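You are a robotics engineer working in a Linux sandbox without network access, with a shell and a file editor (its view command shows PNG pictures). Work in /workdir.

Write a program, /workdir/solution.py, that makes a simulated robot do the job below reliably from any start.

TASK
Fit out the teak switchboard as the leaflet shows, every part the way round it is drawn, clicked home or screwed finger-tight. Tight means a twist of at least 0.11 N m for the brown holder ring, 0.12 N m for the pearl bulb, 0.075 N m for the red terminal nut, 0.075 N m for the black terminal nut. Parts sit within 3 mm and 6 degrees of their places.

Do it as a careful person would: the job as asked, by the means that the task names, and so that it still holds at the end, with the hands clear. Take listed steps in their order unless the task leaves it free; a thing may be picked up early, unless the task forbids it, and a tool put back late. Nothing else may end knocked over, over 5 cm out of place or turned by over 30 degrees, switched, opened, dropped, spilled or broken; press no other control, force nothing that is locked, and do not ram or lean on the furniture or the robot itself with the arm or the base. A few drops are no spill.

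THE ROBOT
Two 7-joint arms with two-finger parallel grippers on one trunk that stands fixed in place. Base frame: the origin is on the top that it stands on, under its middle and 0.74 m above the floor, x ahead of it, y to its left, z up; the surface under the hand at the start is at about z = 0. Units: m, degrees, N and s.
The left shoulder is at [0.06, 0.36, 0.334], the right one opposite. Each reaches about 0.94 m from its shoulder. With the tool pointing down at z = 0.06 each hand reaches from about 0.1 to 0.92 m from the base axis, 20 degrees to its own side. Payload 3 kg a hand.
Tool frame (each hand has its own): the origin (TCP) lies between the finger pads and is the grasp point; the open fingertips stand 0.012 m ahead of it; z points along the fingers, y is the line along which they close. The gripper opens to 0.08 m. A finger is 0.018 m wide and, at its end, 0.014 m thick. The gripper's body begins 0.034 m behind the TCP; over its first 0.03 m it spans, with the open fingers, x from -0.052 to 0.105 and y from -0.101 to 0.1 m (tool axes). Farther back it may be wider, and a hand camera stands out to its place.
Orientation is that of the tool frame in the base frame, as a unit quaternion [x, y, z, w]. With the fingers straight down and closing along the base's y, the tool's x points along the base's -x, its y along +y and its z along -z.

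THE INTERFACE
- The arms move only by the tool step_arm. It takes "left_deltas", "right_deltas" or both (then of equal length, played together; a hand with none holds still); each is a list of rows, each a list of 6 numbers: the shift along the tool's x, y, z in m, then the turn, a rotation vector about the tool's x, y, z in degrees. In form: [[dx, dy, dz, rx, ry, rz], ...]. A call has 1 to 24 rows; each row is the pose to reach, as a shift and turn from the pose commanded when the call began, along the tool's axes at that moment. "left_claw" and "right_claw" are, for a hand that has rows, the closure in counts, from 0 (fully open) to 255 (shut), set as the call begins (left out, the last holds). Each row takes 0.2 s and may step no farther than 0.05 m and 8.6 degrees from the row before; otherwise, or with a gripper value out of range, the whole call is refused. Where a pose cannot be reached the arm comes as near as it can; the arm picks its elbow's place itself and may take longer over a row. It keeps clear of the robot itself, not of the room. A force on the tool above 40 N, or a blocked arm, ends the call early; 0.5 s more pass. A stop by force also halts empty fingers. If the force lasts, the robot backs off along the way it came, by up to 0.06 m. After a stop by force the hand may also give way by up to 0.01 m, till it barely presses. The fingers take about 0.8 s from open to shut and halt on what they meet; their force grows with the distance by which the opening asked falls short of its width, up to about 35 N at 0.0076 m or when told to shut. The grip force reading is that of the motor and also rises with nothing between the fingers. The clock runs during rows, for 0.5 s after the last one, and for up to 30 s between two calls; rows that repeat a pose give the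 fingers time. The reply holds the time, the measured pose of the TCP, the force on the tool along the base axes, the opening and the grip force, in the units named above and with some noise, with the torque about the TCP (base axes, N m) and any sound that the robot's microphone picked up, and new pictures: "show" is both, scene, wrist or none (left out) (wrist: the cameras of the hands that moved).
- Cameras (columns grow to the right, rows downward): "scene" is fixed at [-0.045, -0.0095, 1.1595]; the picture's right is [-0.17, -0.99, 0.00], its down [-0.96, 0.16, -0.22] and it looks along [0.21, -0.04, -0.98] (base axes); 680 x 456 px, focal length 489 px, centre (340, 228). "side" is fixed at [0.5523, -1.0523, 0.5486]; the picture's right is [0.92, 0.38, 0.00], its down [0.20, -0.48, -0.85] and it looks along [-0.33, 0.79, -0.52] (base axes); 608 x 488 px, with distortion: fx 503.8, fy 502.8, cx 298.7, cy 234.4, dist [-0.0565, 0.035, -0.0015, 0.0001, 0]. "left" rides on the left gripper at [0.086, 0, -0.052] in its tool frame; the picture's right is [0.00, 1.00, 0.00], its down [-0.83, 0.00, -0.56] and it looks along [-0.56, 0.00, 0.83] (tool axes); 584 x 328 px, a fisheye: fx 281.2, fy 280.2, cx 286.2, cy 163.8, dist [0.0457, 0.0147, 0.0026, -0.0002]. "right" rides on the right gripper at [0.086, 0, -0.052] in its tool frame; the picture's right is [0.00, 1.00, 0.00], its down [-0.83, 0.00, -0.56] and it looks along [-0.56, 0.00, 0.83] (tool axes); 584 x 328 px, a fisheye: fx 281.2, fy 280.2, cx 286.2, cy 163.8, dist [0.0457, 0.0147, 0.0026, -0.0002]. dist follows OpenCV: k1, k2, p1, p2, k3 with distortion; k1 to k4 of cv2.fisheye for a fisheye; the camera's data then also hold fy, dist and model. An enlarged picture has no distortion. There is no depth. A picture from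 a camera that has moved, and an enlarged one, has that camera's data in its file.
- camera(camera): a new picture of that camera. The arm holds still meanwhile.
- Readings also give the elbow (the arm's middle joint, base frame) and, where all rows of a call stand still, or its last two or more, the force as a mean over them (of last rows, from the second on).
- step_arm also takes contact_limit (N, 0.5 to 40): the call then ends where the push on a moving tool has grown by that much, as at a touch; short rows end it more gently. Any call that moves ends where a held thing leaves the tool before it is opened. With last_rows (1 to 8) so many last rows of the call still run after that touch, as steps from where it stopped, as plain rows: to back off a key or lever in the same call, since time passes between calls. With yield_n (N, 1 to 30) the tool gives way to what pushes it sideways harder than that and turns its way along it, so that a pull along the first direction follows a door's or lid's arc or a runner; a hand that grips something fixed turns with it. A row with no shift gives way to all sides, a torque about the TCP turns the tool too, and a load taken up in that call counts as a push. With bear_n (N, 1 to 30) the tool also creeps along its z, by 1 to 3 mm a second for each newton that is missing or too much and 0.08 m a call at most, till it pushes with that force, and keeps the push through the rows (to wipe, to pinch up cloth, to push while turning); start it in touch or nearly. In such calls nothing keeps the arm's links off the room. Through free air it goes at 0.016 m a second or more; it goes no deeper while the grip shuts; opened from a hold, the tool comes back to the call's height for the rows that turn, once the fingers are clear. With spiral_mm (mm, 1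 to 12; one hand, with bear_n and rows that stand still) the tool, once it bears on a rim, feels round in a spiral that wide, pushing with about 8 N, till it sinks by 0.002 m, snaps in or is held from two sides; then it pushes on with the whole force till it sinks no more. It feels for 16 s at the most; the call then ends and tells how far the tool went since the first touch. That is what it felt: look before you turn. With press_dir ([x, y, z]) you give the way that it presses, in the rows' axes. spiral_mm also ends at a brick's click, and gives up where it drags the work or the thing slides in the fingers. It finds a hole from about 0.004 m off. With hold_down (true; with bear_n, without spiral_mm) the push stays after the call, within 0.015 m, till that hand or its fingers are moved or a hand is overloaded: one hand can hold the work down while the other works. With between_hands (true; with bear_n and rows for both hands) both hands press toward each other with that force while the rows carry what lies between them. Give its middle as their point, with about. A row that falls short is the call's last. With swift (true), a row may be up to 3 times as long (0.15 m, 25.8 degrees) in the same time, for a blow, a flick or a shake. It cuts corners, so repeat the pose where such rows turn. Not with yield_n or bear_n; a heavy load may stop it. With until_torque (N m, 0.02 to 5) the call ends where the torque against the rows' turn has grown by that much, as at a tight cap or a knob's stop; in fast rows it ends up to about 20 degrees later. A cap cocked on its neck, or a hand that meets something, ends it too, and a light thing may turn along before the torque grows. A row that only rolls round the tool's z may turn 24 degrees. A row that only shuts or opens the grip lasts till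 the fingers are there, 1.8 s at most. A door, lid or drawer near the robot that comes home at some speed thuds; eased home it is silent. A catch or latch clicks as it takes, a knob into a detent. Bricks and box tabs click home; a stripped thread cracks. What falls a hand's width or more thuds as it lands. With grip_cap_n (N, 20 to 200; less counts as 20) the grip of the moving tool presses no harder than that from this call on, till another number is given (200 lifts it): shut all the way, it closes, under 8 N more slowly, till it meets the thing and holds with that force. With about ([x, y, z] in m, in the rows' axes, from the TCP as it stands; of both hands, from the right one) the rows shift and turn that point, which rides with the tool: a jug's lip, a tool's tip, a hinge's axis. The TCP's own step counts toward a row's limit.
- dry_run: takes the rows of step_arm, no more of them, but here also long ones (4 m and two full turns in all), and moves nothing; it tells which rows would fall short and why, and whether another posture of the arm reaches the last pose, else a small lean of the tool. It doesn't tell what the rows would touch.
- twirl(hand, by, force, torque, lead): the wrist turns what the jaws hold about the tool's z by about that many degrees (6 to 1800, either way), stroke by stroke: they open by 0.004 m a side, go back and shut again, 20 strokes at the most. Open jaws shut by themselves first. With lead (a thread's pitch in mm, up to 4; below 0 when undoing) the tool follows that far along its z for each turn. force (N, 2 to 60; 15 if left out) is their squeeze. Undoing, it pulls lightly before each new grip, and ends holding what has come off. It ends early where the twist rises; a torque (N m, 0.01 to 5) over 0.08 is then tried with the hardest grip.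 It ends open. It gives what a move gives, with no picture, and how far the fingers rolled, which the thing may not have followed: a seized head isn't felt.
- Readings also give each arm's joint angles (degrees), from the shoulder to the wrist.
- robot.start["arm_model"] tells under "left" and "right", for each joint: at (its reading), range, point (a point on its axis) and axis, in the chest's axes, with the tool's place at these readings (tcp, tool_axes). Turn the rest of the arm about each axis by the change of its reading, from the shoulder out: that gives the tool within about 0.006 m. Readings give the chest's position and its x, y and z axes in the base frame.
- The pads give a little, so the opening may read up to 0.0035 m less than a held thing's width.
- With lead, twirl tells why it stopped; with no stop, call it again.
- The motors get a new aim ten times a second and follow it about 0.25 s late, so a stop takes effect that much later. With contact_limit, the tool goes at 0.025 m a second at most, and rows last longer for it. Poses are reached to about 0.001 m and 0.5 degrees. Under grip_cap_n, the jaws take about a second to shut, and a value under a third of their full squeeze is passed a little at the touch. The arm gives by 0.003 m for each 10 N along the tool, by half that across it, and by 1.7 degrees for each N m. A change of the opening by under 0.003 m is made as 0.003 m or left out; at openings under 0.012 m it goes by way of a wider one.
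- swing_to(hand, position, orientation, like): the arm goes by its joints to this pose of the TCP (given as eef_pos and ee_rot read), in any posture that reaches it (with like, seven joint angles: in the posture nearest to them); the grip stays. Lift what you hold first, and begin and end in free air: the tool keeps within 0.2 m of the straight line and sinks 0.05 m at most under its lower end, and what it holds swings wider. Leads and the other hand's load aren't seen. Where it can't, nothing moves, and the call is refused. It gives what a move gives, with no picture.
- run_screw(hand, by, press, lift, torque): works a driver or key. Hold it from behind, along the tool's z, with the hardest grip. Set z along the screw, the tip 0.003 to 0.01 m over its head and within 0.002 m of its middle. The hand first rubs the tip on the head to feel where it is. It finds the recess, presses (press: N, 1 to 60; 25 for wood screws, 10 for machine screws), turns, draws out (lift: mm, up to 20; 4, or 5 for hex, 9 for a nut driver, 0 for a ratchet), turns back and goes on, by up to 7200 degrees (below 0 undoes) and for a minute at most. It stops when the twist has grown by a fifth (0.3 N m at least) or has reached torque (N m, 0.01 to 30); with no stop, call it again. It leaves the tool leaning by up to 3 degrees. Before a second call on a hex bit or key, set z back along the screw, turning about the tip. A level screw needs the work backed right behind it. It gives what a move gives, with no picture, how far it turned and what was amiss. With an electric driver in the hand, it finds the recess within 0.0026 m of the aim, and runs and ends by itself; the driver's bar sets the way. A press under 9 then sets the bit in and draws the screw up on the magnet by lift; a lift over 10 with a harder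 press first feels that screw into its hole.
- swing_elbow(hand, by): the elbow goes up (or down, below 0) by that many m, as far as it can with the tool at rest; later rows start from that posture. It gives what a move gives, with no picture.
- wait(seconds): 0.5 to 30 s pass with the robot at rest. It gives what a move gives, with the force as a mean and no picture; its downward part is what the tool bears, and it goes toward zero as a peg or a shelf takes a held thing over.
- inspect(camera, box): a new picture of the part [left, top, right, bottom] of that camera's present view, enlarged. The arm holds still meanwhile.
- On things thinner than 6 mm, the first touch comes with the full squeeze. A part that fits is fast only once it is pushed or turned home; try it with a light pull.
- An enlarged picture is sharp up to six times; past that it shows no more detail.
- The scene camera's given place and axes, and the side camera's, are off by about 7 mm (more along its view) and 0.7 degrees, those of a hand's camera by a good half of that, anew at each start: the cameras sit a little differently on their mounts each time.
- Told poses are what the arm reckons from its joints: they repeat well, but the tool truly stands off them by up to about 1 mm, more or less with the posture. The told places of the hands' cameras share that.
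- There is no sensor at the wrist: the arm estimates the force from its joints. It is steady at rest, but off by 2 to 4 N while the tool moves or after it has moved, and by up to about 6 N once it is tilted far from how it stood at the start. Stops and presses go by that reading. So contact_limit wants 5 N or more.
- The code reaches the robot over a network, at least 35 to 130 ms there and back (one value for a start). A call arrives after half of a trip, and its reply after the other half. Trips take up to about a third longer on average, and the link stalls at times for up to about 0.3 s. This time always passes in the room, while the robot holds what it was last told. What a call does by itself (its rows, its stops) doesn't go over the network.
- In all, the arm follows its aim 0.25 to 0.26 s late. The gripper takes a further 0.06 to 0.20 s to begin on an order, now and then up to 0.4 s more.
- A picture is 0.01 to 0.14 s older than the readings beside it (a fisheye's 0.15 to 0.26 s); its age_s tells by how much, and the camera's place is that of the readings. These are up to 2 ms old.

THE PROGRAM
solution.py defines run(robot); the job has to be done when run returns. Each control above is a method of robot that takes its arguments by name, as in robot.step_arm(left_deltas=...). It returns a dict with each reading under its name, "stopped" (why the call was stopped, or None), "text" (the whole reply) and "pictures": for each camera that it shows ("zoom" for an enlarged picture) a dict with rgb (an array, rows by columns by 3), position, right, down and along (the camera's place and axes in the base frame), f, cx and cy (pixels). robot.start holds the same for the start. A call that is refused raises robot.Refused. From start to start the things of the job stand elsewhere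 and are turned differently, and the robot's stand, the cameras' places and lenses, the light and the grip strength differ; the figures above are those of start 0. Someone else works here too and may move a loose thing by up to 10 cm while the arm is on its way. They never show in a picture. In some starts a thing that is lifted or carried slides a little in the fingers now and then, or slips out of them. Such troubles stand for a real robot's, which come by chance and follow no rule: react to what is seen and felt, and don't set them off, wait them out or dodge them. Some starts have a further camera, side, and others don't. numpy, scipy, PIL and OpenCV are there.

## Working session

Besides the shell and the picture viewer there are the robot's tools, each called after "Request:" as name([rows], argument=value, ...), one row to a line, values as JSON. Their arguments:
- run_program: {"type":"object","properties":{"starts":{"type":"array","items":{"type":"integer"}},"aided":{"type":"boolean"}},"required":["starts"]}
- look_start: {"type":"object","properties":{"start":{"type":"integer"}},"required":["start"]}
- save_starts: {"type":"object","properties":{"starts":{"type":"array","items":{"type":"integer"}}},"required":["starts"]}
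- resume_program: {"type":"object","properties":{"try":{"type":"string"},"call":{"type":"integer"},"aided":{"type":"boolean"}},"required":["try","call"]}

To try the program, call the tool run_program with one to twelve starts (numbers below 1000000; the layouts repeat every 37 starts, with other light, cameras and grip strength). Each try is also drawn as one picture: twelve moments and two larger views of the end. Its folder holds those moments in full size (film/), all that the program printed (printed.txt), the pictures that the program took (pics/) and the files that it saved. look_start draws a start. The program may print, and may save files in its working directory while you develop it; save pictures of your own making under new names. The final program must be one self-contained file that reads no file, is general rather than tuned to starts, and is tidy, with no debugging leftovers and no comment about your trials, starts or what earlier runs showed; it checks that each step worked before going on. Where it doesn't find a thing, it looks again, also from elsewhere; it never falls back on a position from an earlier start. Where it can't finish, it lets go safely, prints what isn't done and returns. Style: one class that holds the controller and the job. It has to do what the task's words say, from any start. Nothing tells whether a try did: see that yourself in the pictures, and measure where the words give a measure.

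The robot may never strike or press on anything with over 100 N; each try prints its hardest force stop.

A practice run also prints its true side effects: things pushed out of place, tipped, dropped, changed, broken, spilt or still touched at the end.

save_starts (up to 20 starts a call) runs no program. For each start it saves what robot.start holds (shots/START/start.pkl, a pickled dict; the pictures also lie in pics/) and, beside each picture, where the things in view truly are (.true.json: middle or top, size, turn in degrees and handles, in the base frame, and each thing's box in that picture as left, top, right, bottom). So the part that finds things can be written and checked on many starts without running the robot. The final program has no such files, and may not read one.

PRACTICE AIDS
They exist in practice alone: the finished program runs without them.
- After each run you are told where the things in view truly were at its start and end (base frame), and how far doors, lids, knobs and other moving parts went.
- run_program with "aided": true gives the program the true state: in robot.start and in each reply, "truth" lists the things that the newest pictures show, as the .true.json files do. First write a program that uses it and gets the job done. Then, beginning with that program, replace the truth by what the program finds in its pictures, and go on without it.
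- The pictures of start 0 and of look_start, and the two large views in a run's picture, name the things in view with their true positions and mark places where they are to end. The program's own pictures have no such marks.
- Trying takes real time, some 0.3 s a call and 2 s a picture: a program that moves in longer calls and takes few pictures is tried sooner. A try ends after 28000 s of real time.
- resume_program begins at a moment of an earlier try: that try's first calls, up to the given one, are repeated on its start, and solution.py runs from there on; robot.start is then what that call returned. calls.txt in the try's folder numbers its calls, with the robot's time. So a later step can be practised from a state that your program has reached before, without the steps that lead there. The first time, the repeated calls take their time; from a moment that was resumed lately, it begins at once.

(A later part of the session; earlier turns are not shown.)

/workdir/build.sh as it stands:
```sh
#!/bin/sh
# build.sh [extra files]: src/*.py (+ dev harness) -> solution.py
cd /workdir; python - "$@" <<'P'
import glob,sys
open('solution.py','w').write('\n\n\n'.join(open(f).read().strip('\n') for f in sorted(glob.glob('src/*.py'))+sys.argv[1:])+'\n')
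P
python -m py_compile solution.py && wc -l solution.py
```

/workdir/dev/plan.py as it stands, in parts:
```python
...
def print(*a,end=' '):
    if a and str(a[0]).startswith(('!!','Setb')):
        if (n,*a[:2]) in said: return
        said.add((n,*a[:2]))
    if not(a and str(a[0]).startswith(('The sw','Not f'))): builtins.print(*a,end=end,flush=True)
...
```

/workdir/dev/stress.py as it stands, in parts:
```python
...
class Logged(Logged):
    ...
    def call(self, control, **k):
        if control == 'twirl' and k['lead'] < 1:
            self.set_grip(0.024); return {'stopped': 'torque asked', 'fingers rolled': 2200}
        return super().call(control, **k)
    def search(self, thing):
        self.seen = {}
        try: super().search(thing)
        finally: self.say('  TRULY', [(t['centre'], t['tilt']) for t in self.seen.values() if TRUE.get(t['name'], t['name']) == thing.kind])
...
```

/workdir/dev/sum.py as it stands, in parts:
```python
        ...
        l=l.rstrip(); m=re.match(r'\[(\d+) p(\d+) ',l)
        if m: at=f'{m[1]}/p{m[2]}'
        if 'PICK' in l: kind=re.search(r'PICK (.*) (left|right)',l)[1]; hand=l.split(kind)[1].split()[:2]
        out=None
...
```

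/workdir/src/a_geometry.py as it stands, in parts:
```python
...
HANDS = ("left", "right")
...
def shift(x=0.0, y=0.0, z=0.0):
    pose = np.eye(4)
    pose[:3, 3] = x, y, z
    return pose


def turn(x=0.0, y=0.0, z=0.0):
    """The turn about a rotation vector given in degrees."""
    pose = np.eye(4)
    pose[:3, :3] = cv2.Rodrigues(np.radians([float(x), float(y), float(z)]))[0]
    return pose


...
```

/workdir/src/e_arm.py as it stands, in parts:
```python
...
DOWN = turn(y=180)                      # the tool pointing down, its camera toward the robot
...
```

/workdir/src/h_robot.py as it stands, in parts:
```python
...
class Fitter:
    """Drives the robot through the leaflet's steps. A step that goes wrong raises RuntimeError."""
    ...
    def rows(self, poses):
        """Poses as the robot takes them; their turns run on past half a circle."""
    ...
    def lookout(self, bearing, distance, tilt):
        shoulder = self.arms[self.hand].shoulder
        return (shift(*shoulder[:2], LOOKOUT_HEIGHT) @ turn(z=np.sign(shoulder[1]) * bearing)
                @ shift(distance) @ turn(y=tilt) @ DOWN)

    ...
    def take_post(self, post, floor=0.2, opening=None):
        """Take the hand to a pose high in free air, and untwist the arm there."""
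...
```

Request:
run_program(starts=[10,11,14,16,17,19,21,22,23,24,25,26], aided=true)

```text
start 10: the program ran to its end; ended at 2013 s after 1162 calls; force stops 1, the hardest at 40 N; side effects: none; picture: runs/019_start10/film.png
truly, at the start (base frame, m): red switch module middle [0.492, 0.167, 0.018], turned -112.0 degrees; white switch module middle [0.216, -0.085, 0.018], turned 46.0 degrees; green switch module middle [0.318, 0.117, 0.018], turned 2.0 degrees; speed regulator middle [0.134, -0.178, 0.022], turned 151.0 degrees; black regulator knob middle [0.376, -0.407, 0.008], turned 14.0 degrees; three-pin outlet module middle [0.223, -0.552, 0.017], turned -164.0 degrees; yellow plug-in tester middle [0.501, -0.428, 0.02], turned 125.0 degrees; orange pilot light middle [0.24, 0.217, 0.019], turned 53.0 degrees; blue pilot light middle [0.307, 0.052, 0.019], turned 162.0 degrees; porcelain fuse carrier middle [0.384, 0.116, 0.018], turned -45.0 degrees; porcelain fuse carrier middle [0.332, 0.221, 0.018], turned 15.0 degrees; brown holder ring middle [0.093, 0.012, 0.008], turned -20.0 degrees; pearl bulb middle [0.086, 0.154, 0.037], turned 61.0 degrees; red terminal nut middle [0.386, -0.31, 0.008], turned -141.0 degrees; black terminal nut middle [0.267, -0.379, 0.008], turned 76.0 degrees; grey test capacitor middle [0.443, 0.018, 0.025], turned -161.0 degrees
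truly, at the end (base frame, m): red switch module middle [0.29, -0.055, 0.036], turned -90.0 degrees; white switch module middle [0.043, -0.048, 0.012], turned 72.0 degrees; green switch module middle [0.29, -0.131, 0.036], turned 90.0 degrees; speed regulator middle [0.29, -0.182, 0.04], turned -90.0 degrees; black regulator knob middle [0.29, -0.182, 0.06], turned -89.0 degrees; three-pin outlet module middle [0.29, -0.248, 0.035], turned -89.0 degrees; yellow plug-in tester middle [0.29, -0.248, 0.053], turned -89.0 degrees; orange pilot light middle [0.29, 0.011, 0.037], turned 67.0 degrees; blue pilot light middle [0.29, -0.022, 0.037], turned 163.0 degrees; porcelain fuse carrier middle [0.366, -0.046, 0.06], turned -90.0 degrees; porcelain fuse carrier middle [0.366, -0.002, 0.06], turned 90.0 degrees; brown holder ring middle [0.366, -0.118, 0.059], turned -16.0 degrees; pearl bulb middle [0.366, -0.118, 0.088], turned 95.0 degrees; red terminal nut middle [0.386, -0.182, 0.061], turned 172.0 degrees; black terminal nut middle [0.348, -0.182, 0.061], turned -110.0 degrees; grey test capacitor middle [0.366, -0.227, 0.067], turned 90.0 degrees
left ['white switch']

start 11: the program ran to its end; ended at 2001 s after 1318 calls; force stops 0; side effects: none; picture: runs/019_start11/film.png
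truly, at the start (base frame, m): red switch module middle [0.232, 0.31, 0.018], turned -81.0 degrees; white switch module middle [0.182, 0.114, 0.018], turned 38.0 degrees; green switch module middle [0.645, 0.332, 0.018], turned 7.0 degrees; speed regulator middle [0.504, -0.19, 0.022], turned -53.0 degrees; black regulator knob middle [0.468, -0.29, 0.008], turned -70.0 degrees; three-pin outlet module middle [0.186, -0.235, 0.017], turned -113.0 degrees; yellow plug-in tester middle [0.336, -0.434, 0.02], turned 128.0 degrees; orange pilot light middle [0.284, 0.375, 0.019], turned -53.0 degrees; blue pilot light middle [0.557, 0.245, 0.019], turned 96.0 degrees; porcelain fuse carrier middle [0.277, 0.222, 0.018], turned -16.0 degrees; porcelain fuse carrier middle [0.239, -0.019, 0.018], turned -148.0 degrees; brown holder ring middle [0.37, 0.256, 0.008], turned 153.0 degrees; pearl bulb middle [0.442, 0.164, 0.037], turned 61.0 degrees; red terminal nut middle [0.299, -0.225, 0.008], turned 99.0 degrees; black terminal nut middle [0.534, -0.314, 0.008], turned -101.0 degrees; grey test capacitor middle [0.464, -0.349, 0.025], turned 95.0 degrees
truly, at the end (base frame, m): red switch module middle [0.34, 0.045, 0.036], turned -90.0 degrees; white switch module middle [0.34, 0.007, 0.036], turned 90.0 degrees; green switch module middle [0.34, -0.031, 0.036], turned -90.0 degrees; speed regulator middle [0.34, -0.082, 0.04], turned -90.0 degrees; black regulator knob middle [0.34, -0.082, 0.06], turned -91.0 degrees; three-pin outlet module middle [0.34, -0.148, 0.035], turned -89.0 degrees; yellow plug-in tester middle [0.34, -0.148, 0.053], turned -89.0 degrees; orange pilot light middle [0.176, 0.105, 0.019], turned -83.0 degrees; blue pilot light middle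 [0.34, 0.078, 0.037], turned 80.0 degrees; porcelain fuse carrier middle [0.416, 0.098, 0.06], turned -90.0 degrees; porcelain fuse carrier middle [0.416, 0.054, 0.06], turned 90.0 degrees; brown holder ring middle [0.416, -0.018, 0.059], turned -131.0 degrees; pearl bulb middle [0.416, -0.018, 0.088], turned -91.0 degrees; red terminal nut middle [0.436, -0.082, 0.061], turned -172.0 degrees; black terminal nut middle [0.398, -0.082, 0.061], turned 17.0 degrees; grey test capacitor middle [0.415, -0.127, 0.068], turned -89.0 degrees
left ['orange pilot light']

start 14: the program ran to its end; ended at 1834 s after 1174 calls; force stops 0; side effects: none; picture: runs/019_start14/film.png
truly, at the start (base frame, m): red switch module middle [0.46, 0.329, 0.018], turned 80.0 degrees; white switch module middle [0.277, 0.189, 0.018], turned -25.0 degrees; green switch module middle [0.239, 0.027, 0.018], turned -41.0 degrees; speed regulator middle [0.312, -0.17, 0.022], turned 46.0 degrees; black regulator knob middle [0.135, -0.123, 0.008], turned -131.0 degrees; three-pin outlet module middle [0.211, -0.26, 0.017], turned -96.0 degrees; yellow plug-in tester middle [0.487, -0.145, 0.02], turned -174.0 degrees; orange pilot light middle [0.235, 0.252, 0.019], turned -30.0 degrees; blue pilot light middle [0.479, 0.103, 0.019], turned -51.0 degrees; porcelain fuse carrier middle [0.305, 0.481, 0.018], turned -162.0 degrees; porcelain fuse carrier middle [0.222, 0.371, 0.018], turned 69.0 degrees; brown holder ring middle [0.487, 0.192, 0.008], turned 93.0 degrees; pearl bulb middle [0.449, 0.266, 0.037], turned 168.0 degrees; red terminal nut middle [0.404, -0.183, 0.008], turned 125.0 degrees; black terminal nut middle [0.493, -0.056, 0.008], turned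 31.0 degrees; grey test capacitor middle [0.348, -0.375, 0.025], turned 150.0 degrees
truly, at the end (base frame, m): red switch module middle [0.34, 0.145, 0.036], turned 91.0 degrees; white switch module middle [0.34, 0.107, 0.036], turned -90.0 degrees; green switch module middle [0.34, 0.069, 0.036], turned -90.0 degrees; speed regulator middle [0.34, 0.018, 0.04], turned -90.0 degrees; black regulator knob middle [0.34, 0.018, 0.06], turned -88.0 degrees; three-pin outlet module middle [0.34, -0.048, 0.035], turned -90.0 degrees; yellow plug-in tester middle [0.34, -0.048, 0.053], turned -90.0 degrees; orange pilot light middle [0.34, 0.211, 0.037], turned 0.0 degrees; blue pilot light middle [0.34, 0.178, 0.037], turned 46.0 degrees; porcelain fuse carrier middle [0.416, 0.198, 0.06], turned 90.0 degrees; porcelain fuse carrier middle [0.416, 0.154, 0.06], turned 90.0 degrees; brown holder ring middle [0.416, 0.082, 0.059], turned 34.0 degrees; pearl bulb middle [0.416, 0.082, 0.088], turned 84.0 degrees; red terminal nut middle [0.436, 0.018, 0.061], turned -145.0 degrees; black terminal nut middle [0.398, 0.018, 0.061], turned -115.0 degrees; grey test capacitor middle [0.416, -0.027, 0.067], turned 91.0 degrees
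left []

start 16: the program ran to its end; ended at 2447 s after 1747 calls; force stops 0; side effects: none; picture: runs/019_start16/film.png
truly, at the start (base frame, m): red switch module middle [0.586, 0.418, 0.018], turned 96.0 degrees; white switch module middle [0.187, 0.145, 0.018], turned 6.0 degrees; green switch module middle [0.282, 0.37, 0.018], turned 11.0 degrees; speed regulator middle [0.227, -0.279, 0.022], turned -110.0 degrees; black regulator knob middle [0.439, -0.113, 0.008], turned -81.0 degrees; three-pin outlet module middle [0.274, 0.164, 0.017], turned 88.0 degrees; yellow plug-in tester middle [0.449, -0.213, 0.02], turned -68.0 degrees; orange pilot light middle [0.284, 0.227, 0.019], turned -83.0 degrees; blue pilot light middle [0.52, 0.323, 0.019], turned -23.0 degrees; porcelain fuse carrier middle [0.301, 0.484, 0.018], turned -151.0 degrees; porcelain fuse carrier middle [0.472, 0.12, 0.018], turned 0.0 degrees; brown holder ring middle [0.176, 0.246, 0.008], turned -131.0 degrees; pearl bulb middle [0.392, 0.422, 0.037], turned -161.0 degrees; red terminal nut middle [0.229, -0.353, 0.008], turned 91.0 degrees; black terminal nut middle [0.216, -0.079, 0.008], turned -114.0 degrees; grey test capacitor middle [0.306, -0.356, 0.025], turned -2.0 degrees
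truly, at the end (base frame, m): red switch module middle [0.34, 0.145, 0.036], turned 90.0 degrees; white switch module middle [0.34, 0.107, 0.036], turned -90.0 degrees; green switch module middle [0.34, 0.069, 0.036], turned -90.0 degrees; speed regulator middle [0.34, 0.018, 0.04], turned -90.0 degrees; black regulator knob middle [0.34, 0.018, 0.06], turned -91.0 degrees; three-pin outlet module middle [0.34, -0.048, 0.035], turned -89.0 degrees; yellow plug-in tester middle [0.34, -0.048, 0.053], turned -89.0 degrees; orange pilot light middle [0.076, 0.244, 0.01], turned 96.0 degrees; blue pilot light middle [0.34, 0.178, 0.037], turned 119.0 degrees; porcelain fuse carrier middle [0.416, 0.198, 0.06], turned -90.0 degrees; porcelain fuse carrier middle [0.416, 0.154, 0.06], turned -90.0 degrees; brown holder ring middle [0.416, 0.082, 0.059], turned -100.0 degrees; pearl bulb middle [0.416, 0.082, 0.088], turned 55.0 degrees; red terminal nut middle [0.436, 0.018, 0.061], turned -144.0 degrees; black terminal nut middle [0.398, 0.018, 0.061], turned -26.0 degrees; grey test capacitor middle [0.416, -0.027, 0.067], turned -90.0 degrees
left ['orange pilot light']

start 17: the program ran to its end; ended at 1754 s after 1014 calls; force stops 0; side effects: none; picture: runs/019_start17/film.png
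truly, at the start (base frame, m): red switch module middle [0.262, 0.098, 0.018], turned -138.0 degrees; white switch module middle [0.544, 0.436, 0.018], turned 12.0 degrees; green switch module middle [0.476, 0.46, 0.018], turned -131.0 degrees; speed regulator middle [0.523, -0.375, 0.022], turned 123.0 degrees; black regulator knob middle [0.498, 0.023, 0.008], turned -168.0 degrees; three-pin outlet module middle [0.463, -0.296, 0.017], turned -63.0 degrees; yellow plug-in tester middle [0.245, -0.263, 0.02], turned -83.0 degrees; orange pilot light middle [0.277, 0.296, 0.019], turned -140.0 degrees; blue pilot light middle [0.471, 0.242, 0.019], turned -25.0 degrees; porcelain fuse carrier middle [0.22, -0.018, 0.018], turned -146.0 degrees; porcelain fuse carrier middle [0.399, 0.236, 0.018], turned -46.0 degrees; brown holder ring middle [0.62, 0.319, 0.008], turned -67.0 degrees; pearl bulb middle [0.239, 0.176, 0.037], turned -144.0 degrees; red terminal nut middle [0.572, -0.284, 0.008], turned -51.0 degrees; black terminal nut middle [0.167, -0.053, 0.008], turned -45.0 degrees; grey test capacitor middle [0.429, -0.387, 0.025], turned 20.0 degrees
truly, at the end (base frame, m): red switch module middle [0.34, 0.095, 0.036], turned -90.0 degrees; white switch module middle [0.34, 0.057, 0.036], turned -90.0 degrees; green switch module middle [0.34, 0.019, 0.036], turned -90.0 degrees; speed regulator middle [0.34, -0.032, 0.04], turned -90.0 degrees; black regulator knob middle [0.34, -0.032, 0.06], turned -91.0 degrees; three-pin outlet module middle [0.34, -0.098, 0.035], turned -90.0 degrees; yellow plug-in tester middle [0.34, -0.098, 0.053], turned -90.0 degrees; orange pilot light middle [0.34, 0.161, 0.037], turned -125.0 degrees; blue pilot light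 middle [0.34, 0.128, 0.038], turned 63.0 degrees; porcelain fuse carrier middle [0.416, 0.148, 0.06], turned -90.0 degrees; porcelain fuse carrier middle [0.416, 0.104, 0.06], turned -90.0 degrees; brown holder ring middle [0.416, 0.032, 0.059], turned -21.0 degrees; pearl bulb middle [0.416, 0.032, 0.088], turned 49.0 degrees; red terminal nut middle [0.436, -0.032, 0.061], turned 53.0 degrees; black terminal nut middle [0.398, -0.032, 0.061], turned 99.0 degrees; grey test capacitor middle [0.416, -0.077, 0.067], turned 89.0 degrees
left []

start 19: the program ran to its end; ended at 2054 s after 1325 calls; force stops 1, the hardest at 40 N; side effects: sb rest was pushed out of place; picture: runs/019_start19/film.png
truly, at the start (base frame, m): red switch module middle [0.15, 0.227, 0.018], turned -60.0 degrees; white switch module middle [0.227, 0.3, 0.018], turned -105.0 degrees; green switch module middle [0.682, 0.339, 0.018], turned 67.0 degrees; speed regulator middle [0.444, -0.249, 0.022], turned -39.0 degrees; black regulator knob middle [0.303, -0.305, 0.008], turned 54.0 degrees; three-pin outlet module middle [0.219, -0.241, 0.017], turned 163.0 degrees; yellow plug-in tester middle [0.287, -0.133, 0.02], turned -124.0 degrees; orange pilot light middle [0.349, 0.494, 0.019], turned 139.0 degrees; blue pilot light middle [0.471, 0.101, 0.019], turned -164.0 degrees; porcelain fuse carrier middle [0.225, 0.028, 0.018], turned -146.0 degrees; porcelain fuse carrier middle [0.426, 0.495, 0.018], turned -164.0 degrees; brown holder ring middle [0.418, 0.296, 0.008], turned 4.0 degrees; pearl bulb middle [0.195, 0.104, 0.037], turned -118.0 degrees; red terminal nut middle [0.527, -0.209, 0.008], turned 45.0 degrees; black terminal nut middle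 [0.587, -0.26, 0.008], turned 23.0 degrees; grey test capacitor middle [0.466, -0.107, 0.025], turned -59.0 degrees
truly, at the end (base frame, m): red switch module middle [0.34, 0.145, 0.036], turned -90.0 degrees; white switch module middle [0.34, 0.107, 0.036], turned 90.0 degrees; green switch module middle [0.34, 0.069, 0.036], turned 90.0 degrees; speed regulator middle [0.34, 0.018, 0.04], turned -90.0 degrees; black regulator knob middle [0.34, 0.018, 0.06], turned -90.0 degrees; three-pin outlet module middle [0.34, -0.048, 0.035], turned -90.0 degrees; yellow plug-in tester middle [0.34, -0.048, 0.053], turned -90.0 degrees; orange pilot light middle [0.34, 0.211, 0.037], turned -92.0 degrees; blue pilot light middle [0.34, 0.178, 0.037], turned -75.0 degrees; porcelain fuse carrier middle [0.416, 0.154, 0.06], turned -90.0 degrees; porcelain fuse carrier middle [0.416, 0.198, 0.061], turned 90.0 degrees; brown holder ring middle [0.416, 0.082, 0.059], turned 82.0 degrees; pearl bulb middle [0.509, 0.386, 0.029], turned -4.0 degrees; red terminal nut middle [0.436, 0.018, 0.061], turned 143.0 degrees; black terminal nut middle [0.398, 0.018, 0.061], turned 158.0 degrees; grey test capacitor middle [0.416, -0.027, 0.067], turned -91.0 degrees
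left ['bulb']

start 21: the program ran to its end; ended at 2109 s after 1345 calls; force stops 0; side effects: none; picture: runs/019_start21/film.png
truly, at the start (base frame, m): red switch module middle [0.291, 0.495, 0.018], turned -22.0 degrees; white switch module middle [0.198, 0.126, 0.018], turned 52.0 degrees; green switch module middle [0.504, 0.185, 0.018], turned -104.0 degrees; speed regulator middle [0.488, -0.267, 0.022], turned 42.0 degrees; black regulator knob middle [0.339, -0.155, 0.008], turned 38.0 degrees; three-pin outlet module middle [0.496, -0.177, 0.017], turned 112.0 degrees; yellow plug-in tester middle [0.52, 0.067, 0.02], turned 90.0 degrees; orange pilot light middle [0.381, 0.31, 0.019], turned -23.0 degrees; blue pilot light middle [0.241, 0.357, 0.019], turned -102.0 degrees; porcelain fuse carrier middle [0.321, 0.354, 0.018], turned -107.0 degrees; porcelain fuse carrier middle [0.277, 0.012, 0.018], turned -28.0 degrees; brown holder ring middle [0.468, 0.296, 0.008], turned -94.0 degrees; pearl bulb middle [0.563, 0.418, 0.037], turned 162.0 degrees; red terminal nut middle [0.133, -0.111, 0.008], turned 46.0 degrees; black terminal nut middle [0.202, -0.173, 0.008], turned 4.0 degrees; grey test capacitor middle [0.336, -0.399, 0.025], turned -79.0 degrees
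truly, at the end (base frame, m): red switch module middle [0.34, 0.145, 0.036], turned -90.0 degrees; white switch module middle [0.34, 0.107, 0.036], turned 90.0 degrees; green switch module middle [0.34, 0.069, 0.036], turned -90.0 degrees; speed regulator middle [0.34, 0.018, 0.04], turned -90.0 degrees; black regulator knob middle [0.34, 0.018, 0.06], turned -90.0 degrees; three-pin outlet module middle [0.34, -0.048, 0.035], turned -90.0 degrees; yellow plug-in tester middle [0.34, -0.048, 0.053], turned -90.0 degrees; orange pilot light middle [0.34, 0.211, 0.037], turned 136.0 degrees; blue pilot light middle [0.34, 0.178, 0.037], turned -171.0 degrees; porcelain fuse carrier middle [0.416, 0.154, 0.06], turned -90.0 degrees; porcelain fuse carrier middle [0.416, 0.198, 0.06], turned 90.0 degrees; brown holder ring middle [0.416, 0.082, 0.059], turned 46.0 degrees; pearl bulb middle [0.416, 0.082, 0.088], turned 32.0 degrees; red terminal nut middle [0.455, 0.007, 0.049], turned 153.0 degrees; black terminal nut middle [0.398, 0.018, 0.061], turned 125.0 degrees; grey test capacitor middle [0.416, -0.027, 0.067], turned -90.0 degrees
left []

start 22: the program ran to its end; ended at 2663 s after 1767 calls; force stops 0; side effects: none; picture: runs/019_start22/film.png
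truly, at the start (base frame, m): red switch module middle [0.27, 0.401, 0.018], turned -47.0 degrees; white switch module middle [0.255, 0.557, 0.018], turned -50.0 degrees; green switch module middle [0.212, 0.262, 0.018], turned 153.0 degrees; speed regulator middle [0.31, -0.06, 0.022], turned 140.0 degrees; black regulator knob middle [0.528, 0.056, 0.008], turned 47.0 degrees; three-pin outlet module middle [0.44, -0.053, 0.017], turned -63.0 degrees; yellow plug-in tester middle [0.275, -0.193, 0.02], turned 108.0 degrees; orange pilot light middle [0.511, 0.312, 0.019], turned -61.0 degrees; blue pilot light middle [0.529, 0.141, 0.019], turned -100.0 degrees; porcelain fuse carrier middle [0.543, 0.463, 0.018], turned -148.0 degrees; porcelain fuse carrier middle [0.18, 0.436, 0.018], turned -62.0 degrees; brown holder ring middle [0.448, 0.415, 0.008], turned -169.0 degrees; pearl bulb middle [0.346, 0.636, 0.037], turned -99.0 degrees; red terminal nut middle [0.515, -0.193, 0.008], turned 164.0 degrees; black terminal nut middle [0.339, -0.003, 0.008], turned 26.0 degrees; grey test capacitor middle [0.144, 0.039, 0.025], turned 72.0 degrees
truly, at the end (base frame, m): red switch module middle [0.34, 0.245, 0.036], turned 90.0 degrees; white switch module middle [0.34, 0.207, 0.036], turned 90.0 degrees; green switch module middle [0.34, 0.169, 0.036], turned -90.0 degrees; speed regulator middle [0.34, 0.118, 0.04], turned -90.0 degrees; black regulator knob middle [0.34, 0.118, 0.06], turned -91.0 degrees; three-pin outlet module middle [0.34, 0.052, 0.035], turned -90.0 degrees; yellow plug-in tester middle [0.16, 0.109, 0.022], turned -120.0 degrees; orange pilot light middle [0.34, 0.311, 0.037], turned -56.0 degrees; blue pilot light middle [0.34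, 0.278, 0.037], turned -25.0 degrees; porcelain fuse carrier middle [0.558, 0.603, 0.012], turned 60.0 degrees; porcelain fuse carrier middle [0.536, -0.294, 0.018], turned 150.0 degrees; brown holder ring middle [0.416, 0.182, 0.059], turned -56.0 degrees; pearl bulb middle [0.346, 0.636, 0.037], turned -99.0 degrees; red terminal nut middle [0.436, 0.118, 0.061], turned -120.0 degrees; black terminal nut middle [0.398, 0.118, 0.061], turned 58.0 degrees; grey test capacitor middle [0.416, 0.073, 0.067], turned 90.0 degrees
left ['fuse carrier', 'fuse carrier', 'tester', 'bulb']

start 23: the program ran to its end; ended at 1777 s after 1981 calls; force stops 0; side effects: none; picture: runs/019_start23/film.png
truly, at the start (base frame, m): red switch module middle [0.175, 0.278, 0.018], turned -22.0 degrees; white switch module middle [0.455, 0.201, 0.018], turned -20.0 degrees; green switch module middle [0.408, -0.09, 0.018], turned 62.0 degrees; speed regulator middle [0.504, -0.397, 0.022], turned -27.0 degrees; black regulator knob middle [0.227, -0.314, 0.008], turned 5.0 degrees; three-pin outlet module middle [0.346, -0.569, 0.017], turned -161.0 degrees; yellow plug-in tester middle [0.409, -0.305, 0.02], turned 152.0 degrees; orange pilot light middle [0.132, 0.206, 0.019], turned 53.0 degrees; blue pilot light middle [0.195, 0.15, 0.019], turned 90.0 degrees; porcelain fuse carrier middle [0.145, 0.069, 0.018], turned 91.0 degrees; porcelain fuse carrier middle [0.084, -0.14, 0.018], turned 155.0 degrees; brown holder ring middle [0.296, 0.203, 0.008], turned -52.0 degrees; pearl bulb middle [0.381, 0.022, 0.037], turned -127.0 degrees; red terminal nut middle [0.406, -0.505, 0.008], turned -153.0 degrees; black terminal nut middle [0.387, -0.261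, 0.008], turned -175.0 degrees; grey test capacitor middle [0.236, -0.494, 0.025], turned -176.0 degrees
truly, at the end (base frame, m): red switch module middle [0.24, -0.005, 0.036], turned -90.0 degrees; white switch module middle [0.24, -0.043, 0.036], turned -90.0 degrees; green switch module middle [0.24, -0.081, 0.036], turned -90.0 degrees; speed regulator middle [0.24, -0.132, 0.04], turned -90.0 degrees; black regulator knob middle [0.227, -0.314, 0.008], turned 5.0 degrees; three-pin outlet module middle [0.24, -0.198, 0.035], turned -90.0 degrees; yellow plug-in tester middle [0.409, -0.305, 0.02], turned 152.0 degrees; orange pilot light middle [0.48, 0.294, 0.019], turned 23.0 degrees; blue pilot light middle [0.24, 0.028, 0.037], turned 59.0 degrees; porcelain fuse carrier middle [0.316, 0.004, 0.06], turned 90.0 degrees; porcelain fuse carrier middle [0.316, 0.048, 0.06], turned -90.0 degrees; brown holder ring middle [0.296, 0.203, 0.008], turned -52.0 degrees; pearl bulb middle [0.381, 0.022, 0.037], turned -127.0 degrees; red terminal nut middle [0.336, -0.132, 0.061], turned -44.0 degrees; black terminal nut middle [0.298, -0.132, 0.061], turned 6.0 degrees; grey test capacitor middle [0.316, -0.176, 0.067], turned -89.0 degrees
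left ['orange pilot light', 'blue capacitor', 'tester', 'knob', 'holder ring', 'bulb']

start 24: the program ran to its end; ended at 2436 s after 1628 calls; force stops 0; side effects: none; picture: runs/019_start24/film.png
truly, at the start (base frame, m): red switch module middle [0.121, -0.043, 0.018], turned 69.0 degrees; white switch module middle [0.091, 0.163, 0.018], turned -67.0 degrees; green switch module middle [0.101, 0.051, 0.018], turned -123.0 degrees; speed regulator middle [0.144, -0.136, 0.022], turned -126.0 degrees; black regulator knob middle [0.417, -0.404, 0.008], turned 44.0 degrees; three-pin outlet module middle [0.248, -0.467, 0.017], turned 5.0 degrees; yellow plug-in tester middle [0.227, -0.329, 0.02], turned -80.0 degrees; orange pilot light middle [0.46, 0.172, 0.019], turned -18.0 degrees; blue pilot light middle [0.301, 0.255, 0.019], turned -150.0 degrees; porcelain fuse carrier middle [0.228, 0.295, 0.018], turned 162.0 degrees; porcelain fuse carrier middle [0.396, 0.122, 0.018], turned -55.0 degrees; brown holder ring middle [0.171, 0.058, 0.008], turned 10.0 degrees; pearl bulb middle [0.335, 0.339, 0.037], turned -16.0 degrees; red terminal nut middle [0.165, -0.205, 0.008], turned 143.0 degrees; black terminal nut middle [0.517, -0.473, 0.008], turned 57.0 degrees; grey test capacitor middle [0.461, -0.152, 0.025], turned -114.0 degrees
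truly, at the end (base frame, m): red switch module middle [0.29, -0.005, 0.036], turned -90.0 degrees; white switch module middle [0.29, -0.043, 0.036], turned 90.0 degrees; green switch module middle [0.29, -0.081, 0.036], turned -90.0 degrees; speed regulator middle [0.29, -0.132, 0.04], turned -90.0 degrees; black regulator knob middle [0.29, -0.132, 0.06], turned -90.0 degrees; three-pin outlet module middle [0.238, -0.379, 0.022], turned -163.0 degrees; yellow plug-in tester middle [0.216, -0.332, 0.02], turned -81.0 degrees; orange pilot light middle [0.29, 0.061, 0.037], turned 12.0 degrees; blue pilot light middle [0.29, 0.028, 0.037], turned -165.0 degrees; porcelain fuse carrier middle [0.366, 0.004, 0.06], turned 90.0 degrees; porcelain fuse carrier middle [0.366, 0.048, 0.06], turned -90.0 degrees; brown holder ring middle [0.366, -0.068, 0.059], turned 55.0 degrees; pearl bulb middle [0.366, -0.068, 0.088], turned 94.0 degrees; red terminal nut middle [0.53, 0.279, 0.008], turned 52.0 degrees; black terminal nut middle [0.348, -0.132, 0.061], turned -172.0 degrees; grey test capacitor middle [0.366, -0.177, 0.067], turned -90.0 degrees
left ['outlet', 'red nut', 'tester']

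start 25: the program ran to its end; ended at 1805 s after 1157 calls; force stops 0; side effects: none; picture: runs/019_start25/film.png
truly, at the start (base frame, m): red switch module middle [0.301, 0.286, 0.018], turned -149.0 degrees; white switch module middle [0.425, 0.538, 0.018], turned 53.0 degrees; green switch module middle [0.128, 0.227, 0.018], turned -17.0 degrees; speed regulator middle [0.44, -0.164, 0.022], turned -163.0 degrees; black regulator knob middle [0.452, -0.276, 0.008], turned -129.0 degrees; three-pin outlet module middle [0.321, -0.305, 0.017], turned -78.0 degrees; yellow plug-in tester middle [0.319, -0.202, 0.02], turned 105.0 degrees; orange pilot light middle [0.351, 0.335, 0.019], turned 170.0 degrees; blue pilot light middle [0.172, 0.157, 0.019], turned -13.0 degrees; porcelain fuse carrier middle [0.267, 0.087, 0.018], turned -161.0 degrees; porcelain fuse carrier middle [0.478, 0.292, 0.018], turned -5.0 degrees; brown holder ring middle [0.291, 0.437, 0.008], turned -6.0 degrees; pearl bulb middle [0.48, 0.134, 0.037], turned 139.0 degrees; red terminal nut middle [0.601, -0.186, 0.008], turned 163.0 degrees; black terminal nut middle [0.241, -0.122, 0.008], turned 64.0 degrees; grey test capacitor middle [0.31, -0.153, 0.025], turned -176.0 degrees
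truly, at the end (base frame, m): red switch module middle [0.34, 0.145, 0.036], turned 90.0 degrees; white switch module middle [0.34, 0.107, 0.036], turned -89.0 degrees; green switch module middle [0.34, 0.069, 0.036], turned -90.0 degrees; speed regulator middle [0.34, 0.018, 0.04], turned -90.0 degrees; black regulator knob middle [0.34, 0.018, 0.06], turned -88.0 degrees; three-pin outlet module middle [0.34, -0.048, 0.035], turned -90.0 degrees; yellow plug-in tester middle [0.34, -0.048, 0.053], turned -90.0 degrees; orange pilot light middle [0.34, 0.211, 0.038], turned -160.0 degrees; blue pilot light middle [0.34, 0.178, 0.038], turned -58.0 degrees; porcelain fuse carrier middle [0.416, 0.154, 0.06], turned 90.0 degrees; porcelain fuse carrier middle [0.416, 0.198, 0.06], turned -90.0 degrees; brown holder ring middle [0.416, 0.082, 0.059], turned 11.0 degrees; pearl bulb middle [0.416, 0.082, 0.088], turned 139.0 degrees; red terminal nut middle [0.436, 0.018, 0.061], turned -24.0 degrees; black terminal nut middle [0.398, 0.018, 0.061], turned -129.0 degrees; grey test capacitor middle [0.417, -0.026, 0.067], turned 89.0 degrees
left []

start 26: the program ran to its end; ended at 1820 s after 1153 calls; force stops 1, the hardest at 45 N; side effects: none; picture: runs/019_start26/film.png
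truly, at the start (base frame, m): red switch module middle [0.111, -0.025, 0.018], turned -134.0 degrees; white switch module middle [0.481, -0.017, 0.018], turned 159.0 degrees; green switch module middle [0.086, 0.139, 0.018], turned 170.0 degrees; speed regulator middle [0.483, -0.401, 0.022], turned 97.0 degrees; black regulator knob middle [0.282, -0.181, 0.008], turned -7.0 degrees; three-pin outlet module middle [0.393, -0.373, 0.017], turned 83.0 degrees; yellow plug-in tester middle [0.233, -0.374, 0.02], turned -5.0 degrees; orange pilot light middle [0.28, -0.091, 0.019], turned 5.0 degrees; blue pilot light middle [0.382, 0.275, 0.019], turned -10.0 degrees; porcelain fuse carrier middle [0.275, -0.018, 0.018], turned -24.0 degrees; porcelain fuse carrier middle [0.53, -0.076, 0.018], turned 5.0 degrees; brown holder ring middle [0.342, 0.113, 0.008], turned 90.0 degrees; pearl bulb middle [0.448, 0.312, 0.037], turned -77.0 degrees; red terminal nut middle [0.333, -0.385, 0.008], turned -120.0 degrees; black terminal nut middle [0.448, -0.334, 0.008], turned 135.0 degrees; grey test capacitor middle [0.49, -0.256, 0.025], turned 50.0 degrees
truly, at the end (base frame, m): red switch module middle [0.34, -0.055, 0.036], turned -90.0 degrees; white switch module middle [0.34, -0.093, 0.036], turned -90.0 degrees; green switch module middle [0.34, -0.131, 0.036], turned -90.0 degrees; speed regulator middle [0.34, -0.182, 0.04], turned -90.0 degrees; black regulator knob middle [0.34, -0.182, 0.06], turned -89.0 degrees; three-pin outlet module middle [0.34, -0.248, 0.035], turned -90.0 degrees; yellow plug-in tester middle [0.34, -0.248, 0.054], turned -90.0 degrees; orange pilot light middle [0.34, 0.011, 0.038], turned 96.0 degrees; blue pilot light middle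 [0.34, -0.022, 0.037], turned 131.0 degrees; porcelain fuse carrier middle [0.416, -0.046, 0.06], turned -90.0 degrees; porcelain fuse carrier middle [0.416, -0.002, 0.06], turned 90.0 degrees; brown holder ring middle [0.416, -0.118, 0.059], turned 138.0 degrees; pearl bulb middle [0.416, -0.118, 0.088], turned 155.0 degrees; red terminal nut middle [0.436, -0.182, 0.061], turned -43.0 degrees; black terminal nut middle [0.398, -0.182, 0.061], turned -143.0 degrees; grey test capacitor middle [0.416, -0.227, 0.067], turned 90.0 degrees
left []
```

```bash
cd /workdir
cat > dev/part.py <<'E'
"""part.py RUN_start from to [width]: condensed log between call numbers"""
import sys,re
r=sys.argv[1].replace('_','_start'); a,b=int(sys.argv[2]),int(sys.argv[3]); w=int((sys.argv+[150])[4]); n=0; out=[]; shorts=0
for l in open(f'/workdir/runs/{r}/log.txt'):
    m=re.match(r'\[(\d+) p(\d+) \d+s\]',l); n=int(m[1]) if m else n
    if not a<=n<=b: continue
    l=re.sub(r'\s+',' ',l[m.end():] if m else l).strip()
    if l.startswith('SHORT dry'):
        shorts+=1
        if shorts>1: continue
        l='dry:'+re.search(r'\(row \d+: (the arm )?(.*?);',l+'(row 1: ?;')[2]
    else: shorts=0
    if l.startswith('rest'): l='r'+'/'.join(l.split()[-2:])
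    if l.startswith('board') or 'as much as was asked' in l: continue
    l=re.sub(r' \[[-\d ]+\]$','',l).replace('measured err','m').replace('Setback: the','!!')[:w]
    if re.match('PICK|hunt',l): out.append(f'\n{m[1]}/p{m[2]} '+l.split(' cpu')[0])
    else: out.append(' | '+l)
print(''.join(out))
E
python - <<'E'
import re,glob
for f in sorted(glob.glob('/workdir/runs/019_start*/log.txt')):
    out=[];n=0;cur=None
    for l in open(f):
        m=re.match(r'\[(\d+) p(\d+)',l); n=int(m[1]) if m else n
        if ('DROPPED' in l or 'slipped' in l) and not cur: cur=[n,re.search(r'(DROPPED|the) ([a-z ]+?) (\[|slipped)',l)[2],0,0]
        elif cur:
            if 'PICK' in l: cur[2]+=1
            if 'slipped' in l: cur[3]+=1
            if 'GAVE UP' in l or 'snap' in l or 'twirl' in l or 'WATCH' in l or ('PICK' in l and 'nut' in cur[1] and cur[1] not in l and 'fit' in l):
                out.append(f"{cur[1]} {cur[0]}-{n} picks {cur[2]} slips {cur[3]}"+(' FAIL' if 'GAVE' in l or 'WATCH' in l else '')); cur=None
        elif 'GAVE UP' in l: out.append(f'FAIL at {n}')
    print(f.split('/')[-2][9:],'; '.join(out),'|',l.strip())
E
```

```text
10 white switch 115-363 picks 4 slips 2 FAIL; regulator 410-487 picks 1 slips 1; fuse carrier 579-651 picks 1 slips 1; tester 920-1039 picks 3 slips 1 | real 3078 cpu 251 MB 269
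11 red switch 93-245 picks 2 slips 1; FAIL at 710; grey capacitor 800-1011 picks 5 slips 2; knob 1108-1186 picks 1 slips 1; bulb 1219-1314 picks 2 slips 1 | real 2978 cpu 151 MB 238
14 white switch 119-212 picks 2 slips 1; green switch 228-318 picks 2 slips 1; fuse carrier 513-606 picks 2 slips 1; blue pilot light 681-755 picks 1 slips 1; grey capacitor 825-1007 picks 4 slips 1 | real 2843 cpu 160 MB 234
16 fuse carrier 334-444 picks 3 slips 1; orange pilot light 460-966 picks 3 slips 1 FAIL; blue pilot light 982-1076 picks 2 slips 1; blue capacitor 1310-1527 picks 5 slips 2; tester 1541-1658 picks 3 slips 1 | real 3613 cpu 172 MB 290
17 white switch 132-265 picks 4 slips 1; outlet 339-420 picks 1 slips 1; blue pilot light 501-596 picks 2 slips 1; black nut 635-712 picks 2 slips 1; bulb 908-1009 picks 2 slips 1 | real 2525 cpu 126 MB 237
19 white switch 142-262 picks 2 slips 1; orange pilot light 454-554 picks 2 slips 1; grey capacitor 621-858 picks 5 slips 1; blue capacitor 882-988 picks 3 slips 1; bulb 1112-1313 picks 4 slips 1 FAIL | real 3142 cpu 198 MB 235
21 red switch 94-272 picks 4 slips 1; fuse carrier 415-507 picks 2 slips 1; orange pilot light 540-652 picks 3 slips 1; red nut 709-937 picks 5 slips 2; blue capacitor 1046-1138 picks 2 slips 0; holder ring 1235-1322 picks 1 slips 1 | real 3097 cpu 135 MB 233
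22 red switch 113-213 picks 2 slips 1; outlet 364-438 picks 1 slips 1; fuse carrier 460-928 picks 8 slips 0 FAIL; fuse carrier 953-1262 picks 6 slips 1 FAIL; tester 1433-1652 picks 6 slips 2 FAIL; knob 1674-1744 picks 1 slips 0 | real 3958 cpu 379 MB 239
23 outlet 267-367 picks 2 slips 1; fuse carrier 398-555 picks 3 slips 0; fuse carrier 571-668 picks 2 slips 1; FAIL at 839; black nut 999-1249 picks 8 slips 2; FAIL at 1423; FAIL at 1543; FAIL at 1663; FAIL at 1785; FAIL at 1895; FAIL at 1981 | real 3479 cpu 320 MB 235
24 white switch 165-266 picks 2 slips 0; outlet 366-547 picks 8 slips 0 FAIL; fuse carrier 608-733 picks 2 slips 1; red nut 790-996 picks 9 slips 1 FAIL; grey capacitor 1042-1179 picks 4 slips 1; FAIL at 1361; knob 1382-1477 picks 2 slips 1; bulb 1514-1624 picks 2 slips 1 | real 3721 cpu 318 MB 244
25 red switch 92-184 picks 2 slips 1; red nut 470-646 picks 5 slips 1; grey capacitor 685-866 picks 4 slips 1; knob 970-1044 picks 1 slips 1; holder ring 1059-1135 picks 1 slips 1 | real 2687 cpu 123 MB 233
26 white switch 127-221 picks 2 slips 1; green switch 236-351 picks 3 slips 1; outlet 388-465 picks 1 slips 1; blue pilot light 567-661 picks 2 slips 1; black nut 718-788 picks 2 slips 1 | real 2750 cpu 170 MB 274
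```

```bash
cd /workdir; python dev/part.py 019_11 400 710 110 | tail -12; echo; python dev/part.py 019_23 668 840 110; echo;  python dev/part.py 019_23 1270 1330 130
```

```text
 | m [-0.2 0.4 -0. ] yaw 0 tilt 0 | r0/0.81 | m [-0.2 -0. 0. ] yaw 0 tilt 0 | step_arm the held thing left the tool [] [238.7 -19.8 69.9] 23.8 | !! right hand did not get through: stopped in row 5 (right hand): the held thing left the tool; the commanded 
463/p92 hunt 17s fuse carrier:0.60@[266 6 11]/90 | TRULY [([0.416, 0.098, 0.06], 0), ([0.265, 0.007, 0.012], 74)]
463/p92 PICK fuse carrier left move 11.1 | r90/0.5 | r90/0.44 | r90/0.42 | r90/0.35 | m [ 0.6 0.3 -0.5] yaw -6 tilt 74 | r90/0.52 | m [ 0.3 -0.5 -0.5] yaw -12 tilt 74 | !! fingers met something on their way to the fuse carrier.
479/p95 PICK fuse carrier right move 11.0 | r90/0.49 | r90/0.27 | r90/0.46 | r90/0.39 | m [-0.9 0.5 -0.5] yaw -25 tilt 74 | r90/0.48 | m [-1.6 -0. -0.5] yaw -19 tilt 74 | took right 37.1 lean 12 | held [-0.1 1. 0. ] -0.1 0.53 | load err [-0.7 1.2 1.1] yaw 53 tilt 81 | let go [ 520.1 -495.1 11.5] off [-0.5 -0. 1.9]
505/p100 PICK fuse carrier right move 5.3 | r90/0.5 | r90/0.07 | r90/0.42 | r90/0.09 | m [-2.1 3.9 -0.5] yaw -82 tilt 74 | r90/0.79 | m [-0.9 1.3 -0.5] yaw 29 tilt 74 | r90/0.6 | m [-1. 1.5 -0.5] yaw 13 tilt 74 | took right 39.5 lean 27 | held [ 0.1 -0.3 0.3] -0.8 0.67 | load err [-0.1 -0.4 1.3] yaw 0 tilt 16 | let go [ 175. -105.2 0. ] off [-0.1 -0.1 2.1]
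525/p105 PICK fuse carrier left fit 0.8 | r0/0.47 | r0/0.11 | r180/0.4 | r180/0.2 | m [-0.1 3.1 0. ] yaw -0 tilt 0 | r0/0.76 | m [ 0. -1.1 0. ] yaw -1 tilt 0 | took left 39.5 lean 0 | held [-0.3 -0.1 0.3] 0.3 0.95 | load err [-0.2 -1.3 -0.1] yaw -0 tilt 1 | step_arm bear it sank and bears again, or is held from two sides ['heard: snap'] [416.2 53.3 77.2] 39.5 | let go [416.2 53.7 41.8] off [ 0.2 -0.7 0.1]
549/p109 PICK orange pilot light right fit 3.1 | dry:would meet the other arm | SHORT step_arm 20 right [301 324 126] [ 40 54 42 79 -39 60 -30] right hand out of reach, approached as far as  | !! right hand did not get through: it fell short. | dry:would meet the other arm
570/p109 PICK orange pilot light right fit 2.9 | dry:would meet the other arm | SHORT step_arm 21 right [283 374 234] [ 40 68 70 57 -61 86 -86] right hand out of reach, approached as far as  | !! right hand did not get through: it fell short.
583/p109 PICK orange pilot light right fit 3.0 | dry:would meet the other arm | SHORT step_arm 20 right [301 323 124] [ 39 54 42 80 -39 60 29] right hand out of reach, approached as far as t | !! right hand did not get through: it fell short.
599/p109 PICK orange pilot light right fit 3.0 | dry:would meet the other arm | SHORT step_arm 21 right [294 348 274] [ 43 50 48 65 -35 78 52] right hand out of reach, approached as far as t | !! right hand did not get through: it fell short.
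612/p109 PICK orange pilot light right fit 3.3 | dry:would meet the other arm | SHORT step_arm 11 right [284 375 235] [ 40 69 72 56 -63 87 -146] right hand out of reach, approached as far as | !! right hand did not get through: it fell short.
629/p109 PICK orange pilot light right move 1.7 | dry:would meet the other arm | SHORT step_arm 4 right [289 364 105] [ 39 80 70 56 -62 81 -104] right hand out of reach, approached as far as  | r0/0.96 | m [-2.3 1. -0.3] yaw -0 tilt 0 | r0/0.92 | m [-2. 0.6 -0.3] yaw -0 tilt 0 | r0/0.9 | m [-2.3 0.9 -0.3] yaw -0 tilt 0 | took right 15.0 lean 9 | dry:would meet the other arm | SHORT step_arm 4 right [282 375 108] [ 35 86 80 60 -73 80 -71] right hand out of reach, approached as far as t | Setback: step_arm was refused: row 1 steps farther than a row can; nothing moved. | dry:would meet the other arm | SHORT step_arm 24 right [282 375 107] [ 35 86 80 60 -73 80 -71] right hand out of reach, approached as far as  | !! right hand did not get through: it fell short. | dry:would meet the other arm | SHORT step_arm 24 right [282 375 107] [ 35 86 80 60 -73 80 -71] right hand out of reach, approached as far as  | !! right hand did not get through: it fell short. | dry:would meet the other arm | SHORT step_arm 24 right [282 375 107] [ 35 86 80 60 -73 80 -71] right hand out of reach, approached as far as  | !! right hand did not get through: it fell short. | Stopped: GAVE UP LookupError('no way to go on was found') | Traceback (most recent call last): | File "solution.py", line 1946, in persist | try: super().persist(task, min(attempts, 10)) | ~~~~~~~~~~~~~~~^^^^^^^^^^^^^^^^^^^^^^^^^ | File "solution.py", line 1813, in persist | raise LookupError("no way to go on was found") | LookupError: no way to go on was found

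 | step_arm bear it sank and bears again, or is held from two sides ['heard: snap'] [316.1 3.9 76.8] 13.3 | let go [314.9 3.9 41.8] off [-0.3 -0. -0.2]
670/p159 PICK orange pilot light right fit 0.5 | dry:would meet the other arm | SHORT step_arm 14 right [135 200 125] [ 73 21 9 123 -5 35 -48] right hand out of reach, approached as far as t | r0/0.98 | m [-1.1 -0.3 -0.3] yaw -0 tilt 0 | dry:would meet the other arm | SHORT step_arm 8 right [134 202 126] [ 73 21 8 123 -5 35 -49] right hand out of reach, approached as far as th | SHORT step_arm 6 right [133 201 119] [ 73 22 8 123 -5 34 -48] right hand out of reach, approached as far as th | !! right hand did not get through: it fell short. | dry:would meet the other arm
707/p161 PICK orange pilot light right move 1.5 | r0/0.89 | m [-1.5 -0.9 -0.3] yaw -0 tilt 0 | SHORT step_arm 5 right [130 205 116] [ 80 22 2 123 -1 33 -6] right hand out of reach, approached as far as the | !! right hand did not get through: it fell short. | SHORT step_arm 3 right [130 205 115] [ 80 22 2 123 -1 32 -6] right hand out of reach, approached as far as the | dry:would meet the other arm
722/p163 PICK orange pilot light right move 1.5 | dry:would meet the other arm | SHORT step_arm 12 right [133 201 103] [ 77 23 5 123 -4 32 -34] right hand out of reach, approached as far as t | r0/0.97 | m [-0.6 -1. -0.3] yaw -0 tilt 0 | dry:would meet the other arm | r0/0.97 | m [-1.2 -0.2 -0.3] yaw -0 tilt 0 | took right 15.2 lean 0 | dry:would meet the other arm | SHORT step_arm 24 right [130 205 80] [ 78 27 4 122 -4 30 -34] right hand out of reach, approached as far as th | !! right hand did not get through: it fell short. | dry:would meet the other arm | SHORT step_arm 24 right [130 205 80] [ 78 27 4 122 -4 30 -34] right hand out of reach, approached as far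 as th | !! right hand did not get through: it fell short. | dry:would meet the other arm | SHORT step_arm 24 right [130 205 80] [ 78 27 4 122 -4 30 -34] right hand out of reach, approached as far as th | !! right hand did not get through: it fell short. | dry:would meet the other arm | SHORT step_arm 24 right [130 205 80] [ 78 27 4 122 -4 30 -34] right hand out of reach, approached as far as th | !! right hand did not get through: it fell short. | dry:would meet the other arm | SHORT step_arm 24 right [130 205 80] [ 78 27 4 122 -4 30 -34] right hand out of reach, approached as far as th | !! right hand did not get through: it fell short. | dry:would meet the other arm | SHORT step_arm 24 right [130 205 80] [ 78 27 4 122 -4 30 -34] right hand out of reach, approached as far as th | !! right hand did not get through: it fell short. | dry:would meet the other arm | SHORT step_arm 24 right [130 205 80] [ 78 27 4 122 -4 30 -34] right hand out of reach, approached as far as th | !! right hand did not get through: it fell short. | Stopped: GAVE UP LookupError('no way to go on was found') | Traceback (most recent call last): | File "solution.py", line 1946, in persist | try: super().persist(task, min(attempts, 10)) | ~~~~~~~~~~~~~~~^^^^^^^^^^^^^^^^^^^^^^^^^ | File "solution.py", line 1813, in persist | raise LookupError("no way to go on was found") | LookupError: no way to go on was found | dry:would meet the other arm

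 | dry:would meet the other arm | SHORT step_arm 24 left [ 180 -211 137] [ 62 22 15 119 -9 38 -80] left hand out of reach, approached as far as the arm can: row 22  | r0/0.99 | measured | ink 67 0.31 | r0/0.98 | measured | dry:would meet the other arm | SHORT step_arm 9 left [ 179 -212 134] [ 62 23 15 119 -9 37 -88] left hand out of reach, approached as far as the arm can: row 7 (r | r0/0.93 | measured | took left 29.2 lean 0 | dry:would meet the other arm | SHORT step_arm 24 left [ 177 -215 84] [ 76 28 2 118 -2 32 -92] left hand out of reach, approached as far as the arm can: row 1 (ro | !! left hand did not get through: it fell short. | dry:would meet the other arm
```

```bash
cd /workdir; sed -i 's/if l.startswith(.board.)/if re.match(r"board|Traceback|File|try|~|raise|LookupE|SHORT step",l)/' dev/part.py; cat > dev/exp_reach.py <<'E'
import pickle
np.set_printoptions(suppress=True, linewidth=200, precision=3)
def run(robot):
    F = Fitter(robot); data = []
    for F.hand in HANDS: F.park()
    F.hand = 'right'; F.take_post(F.lookout(-42, .47, 12), .38)
    S = F.arms['left'].shoulder; R = F.arms['right'].shoulder
    for park, dz in (((65, .33, 26), 0), ((65, .47, 12), 0), ((65, .4, 0), .2), ((90, .33, 26), 0), ((90, .42, 12), 0), ((90, .4, 0), .2), ((120, .4, 0), .1)):
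        F.hand = 'left'; F.take_post(shift(z=dz) @ F.lookout(*park), .38); F.hand = 'right'
        print(park, dz, np.int32(F.readings['left_joint angles']))
        for z in (.03, .12):
            line = ''
            for phi in range(15, -106, -20):
                for roll in (-45, 45):
                    rs = np.arange(.33, .095, -.01); poses = []
                    for r in rs:
                        p = S[:2] + r * np.array([np.cos(np.radians(phi)), np.sin(np.radians(phi))])
                        poses.append(shift(*p, z) @ turn(z=np.degrees(np.arctan2(*(p - R[:2])[::-1])) + roll + 45) @ DOWN)
                    t = F.call('dry_run', **F.rows(poses))['text']; m = re.search(r'\(row (\d+): the arm (\w+ \w+ \w*\s?\w*)', t)
                    data.append((park, F.readings['left_joint angles'], poses, t))
                    line += f"{int(rs[int(m[1]) - 1] * 100 + .5):3d}{'o' if 'other' in m[2] else 'b' if 'robot' in m[2] else 's'}" if m else '  - '
                line += ' |'
            print(z, line)
    pickle.dump(data, open('probe.pkl', 'wb'))
E
./build.sh dev/exp_reach.py
```

```text
1884 solution.py
```

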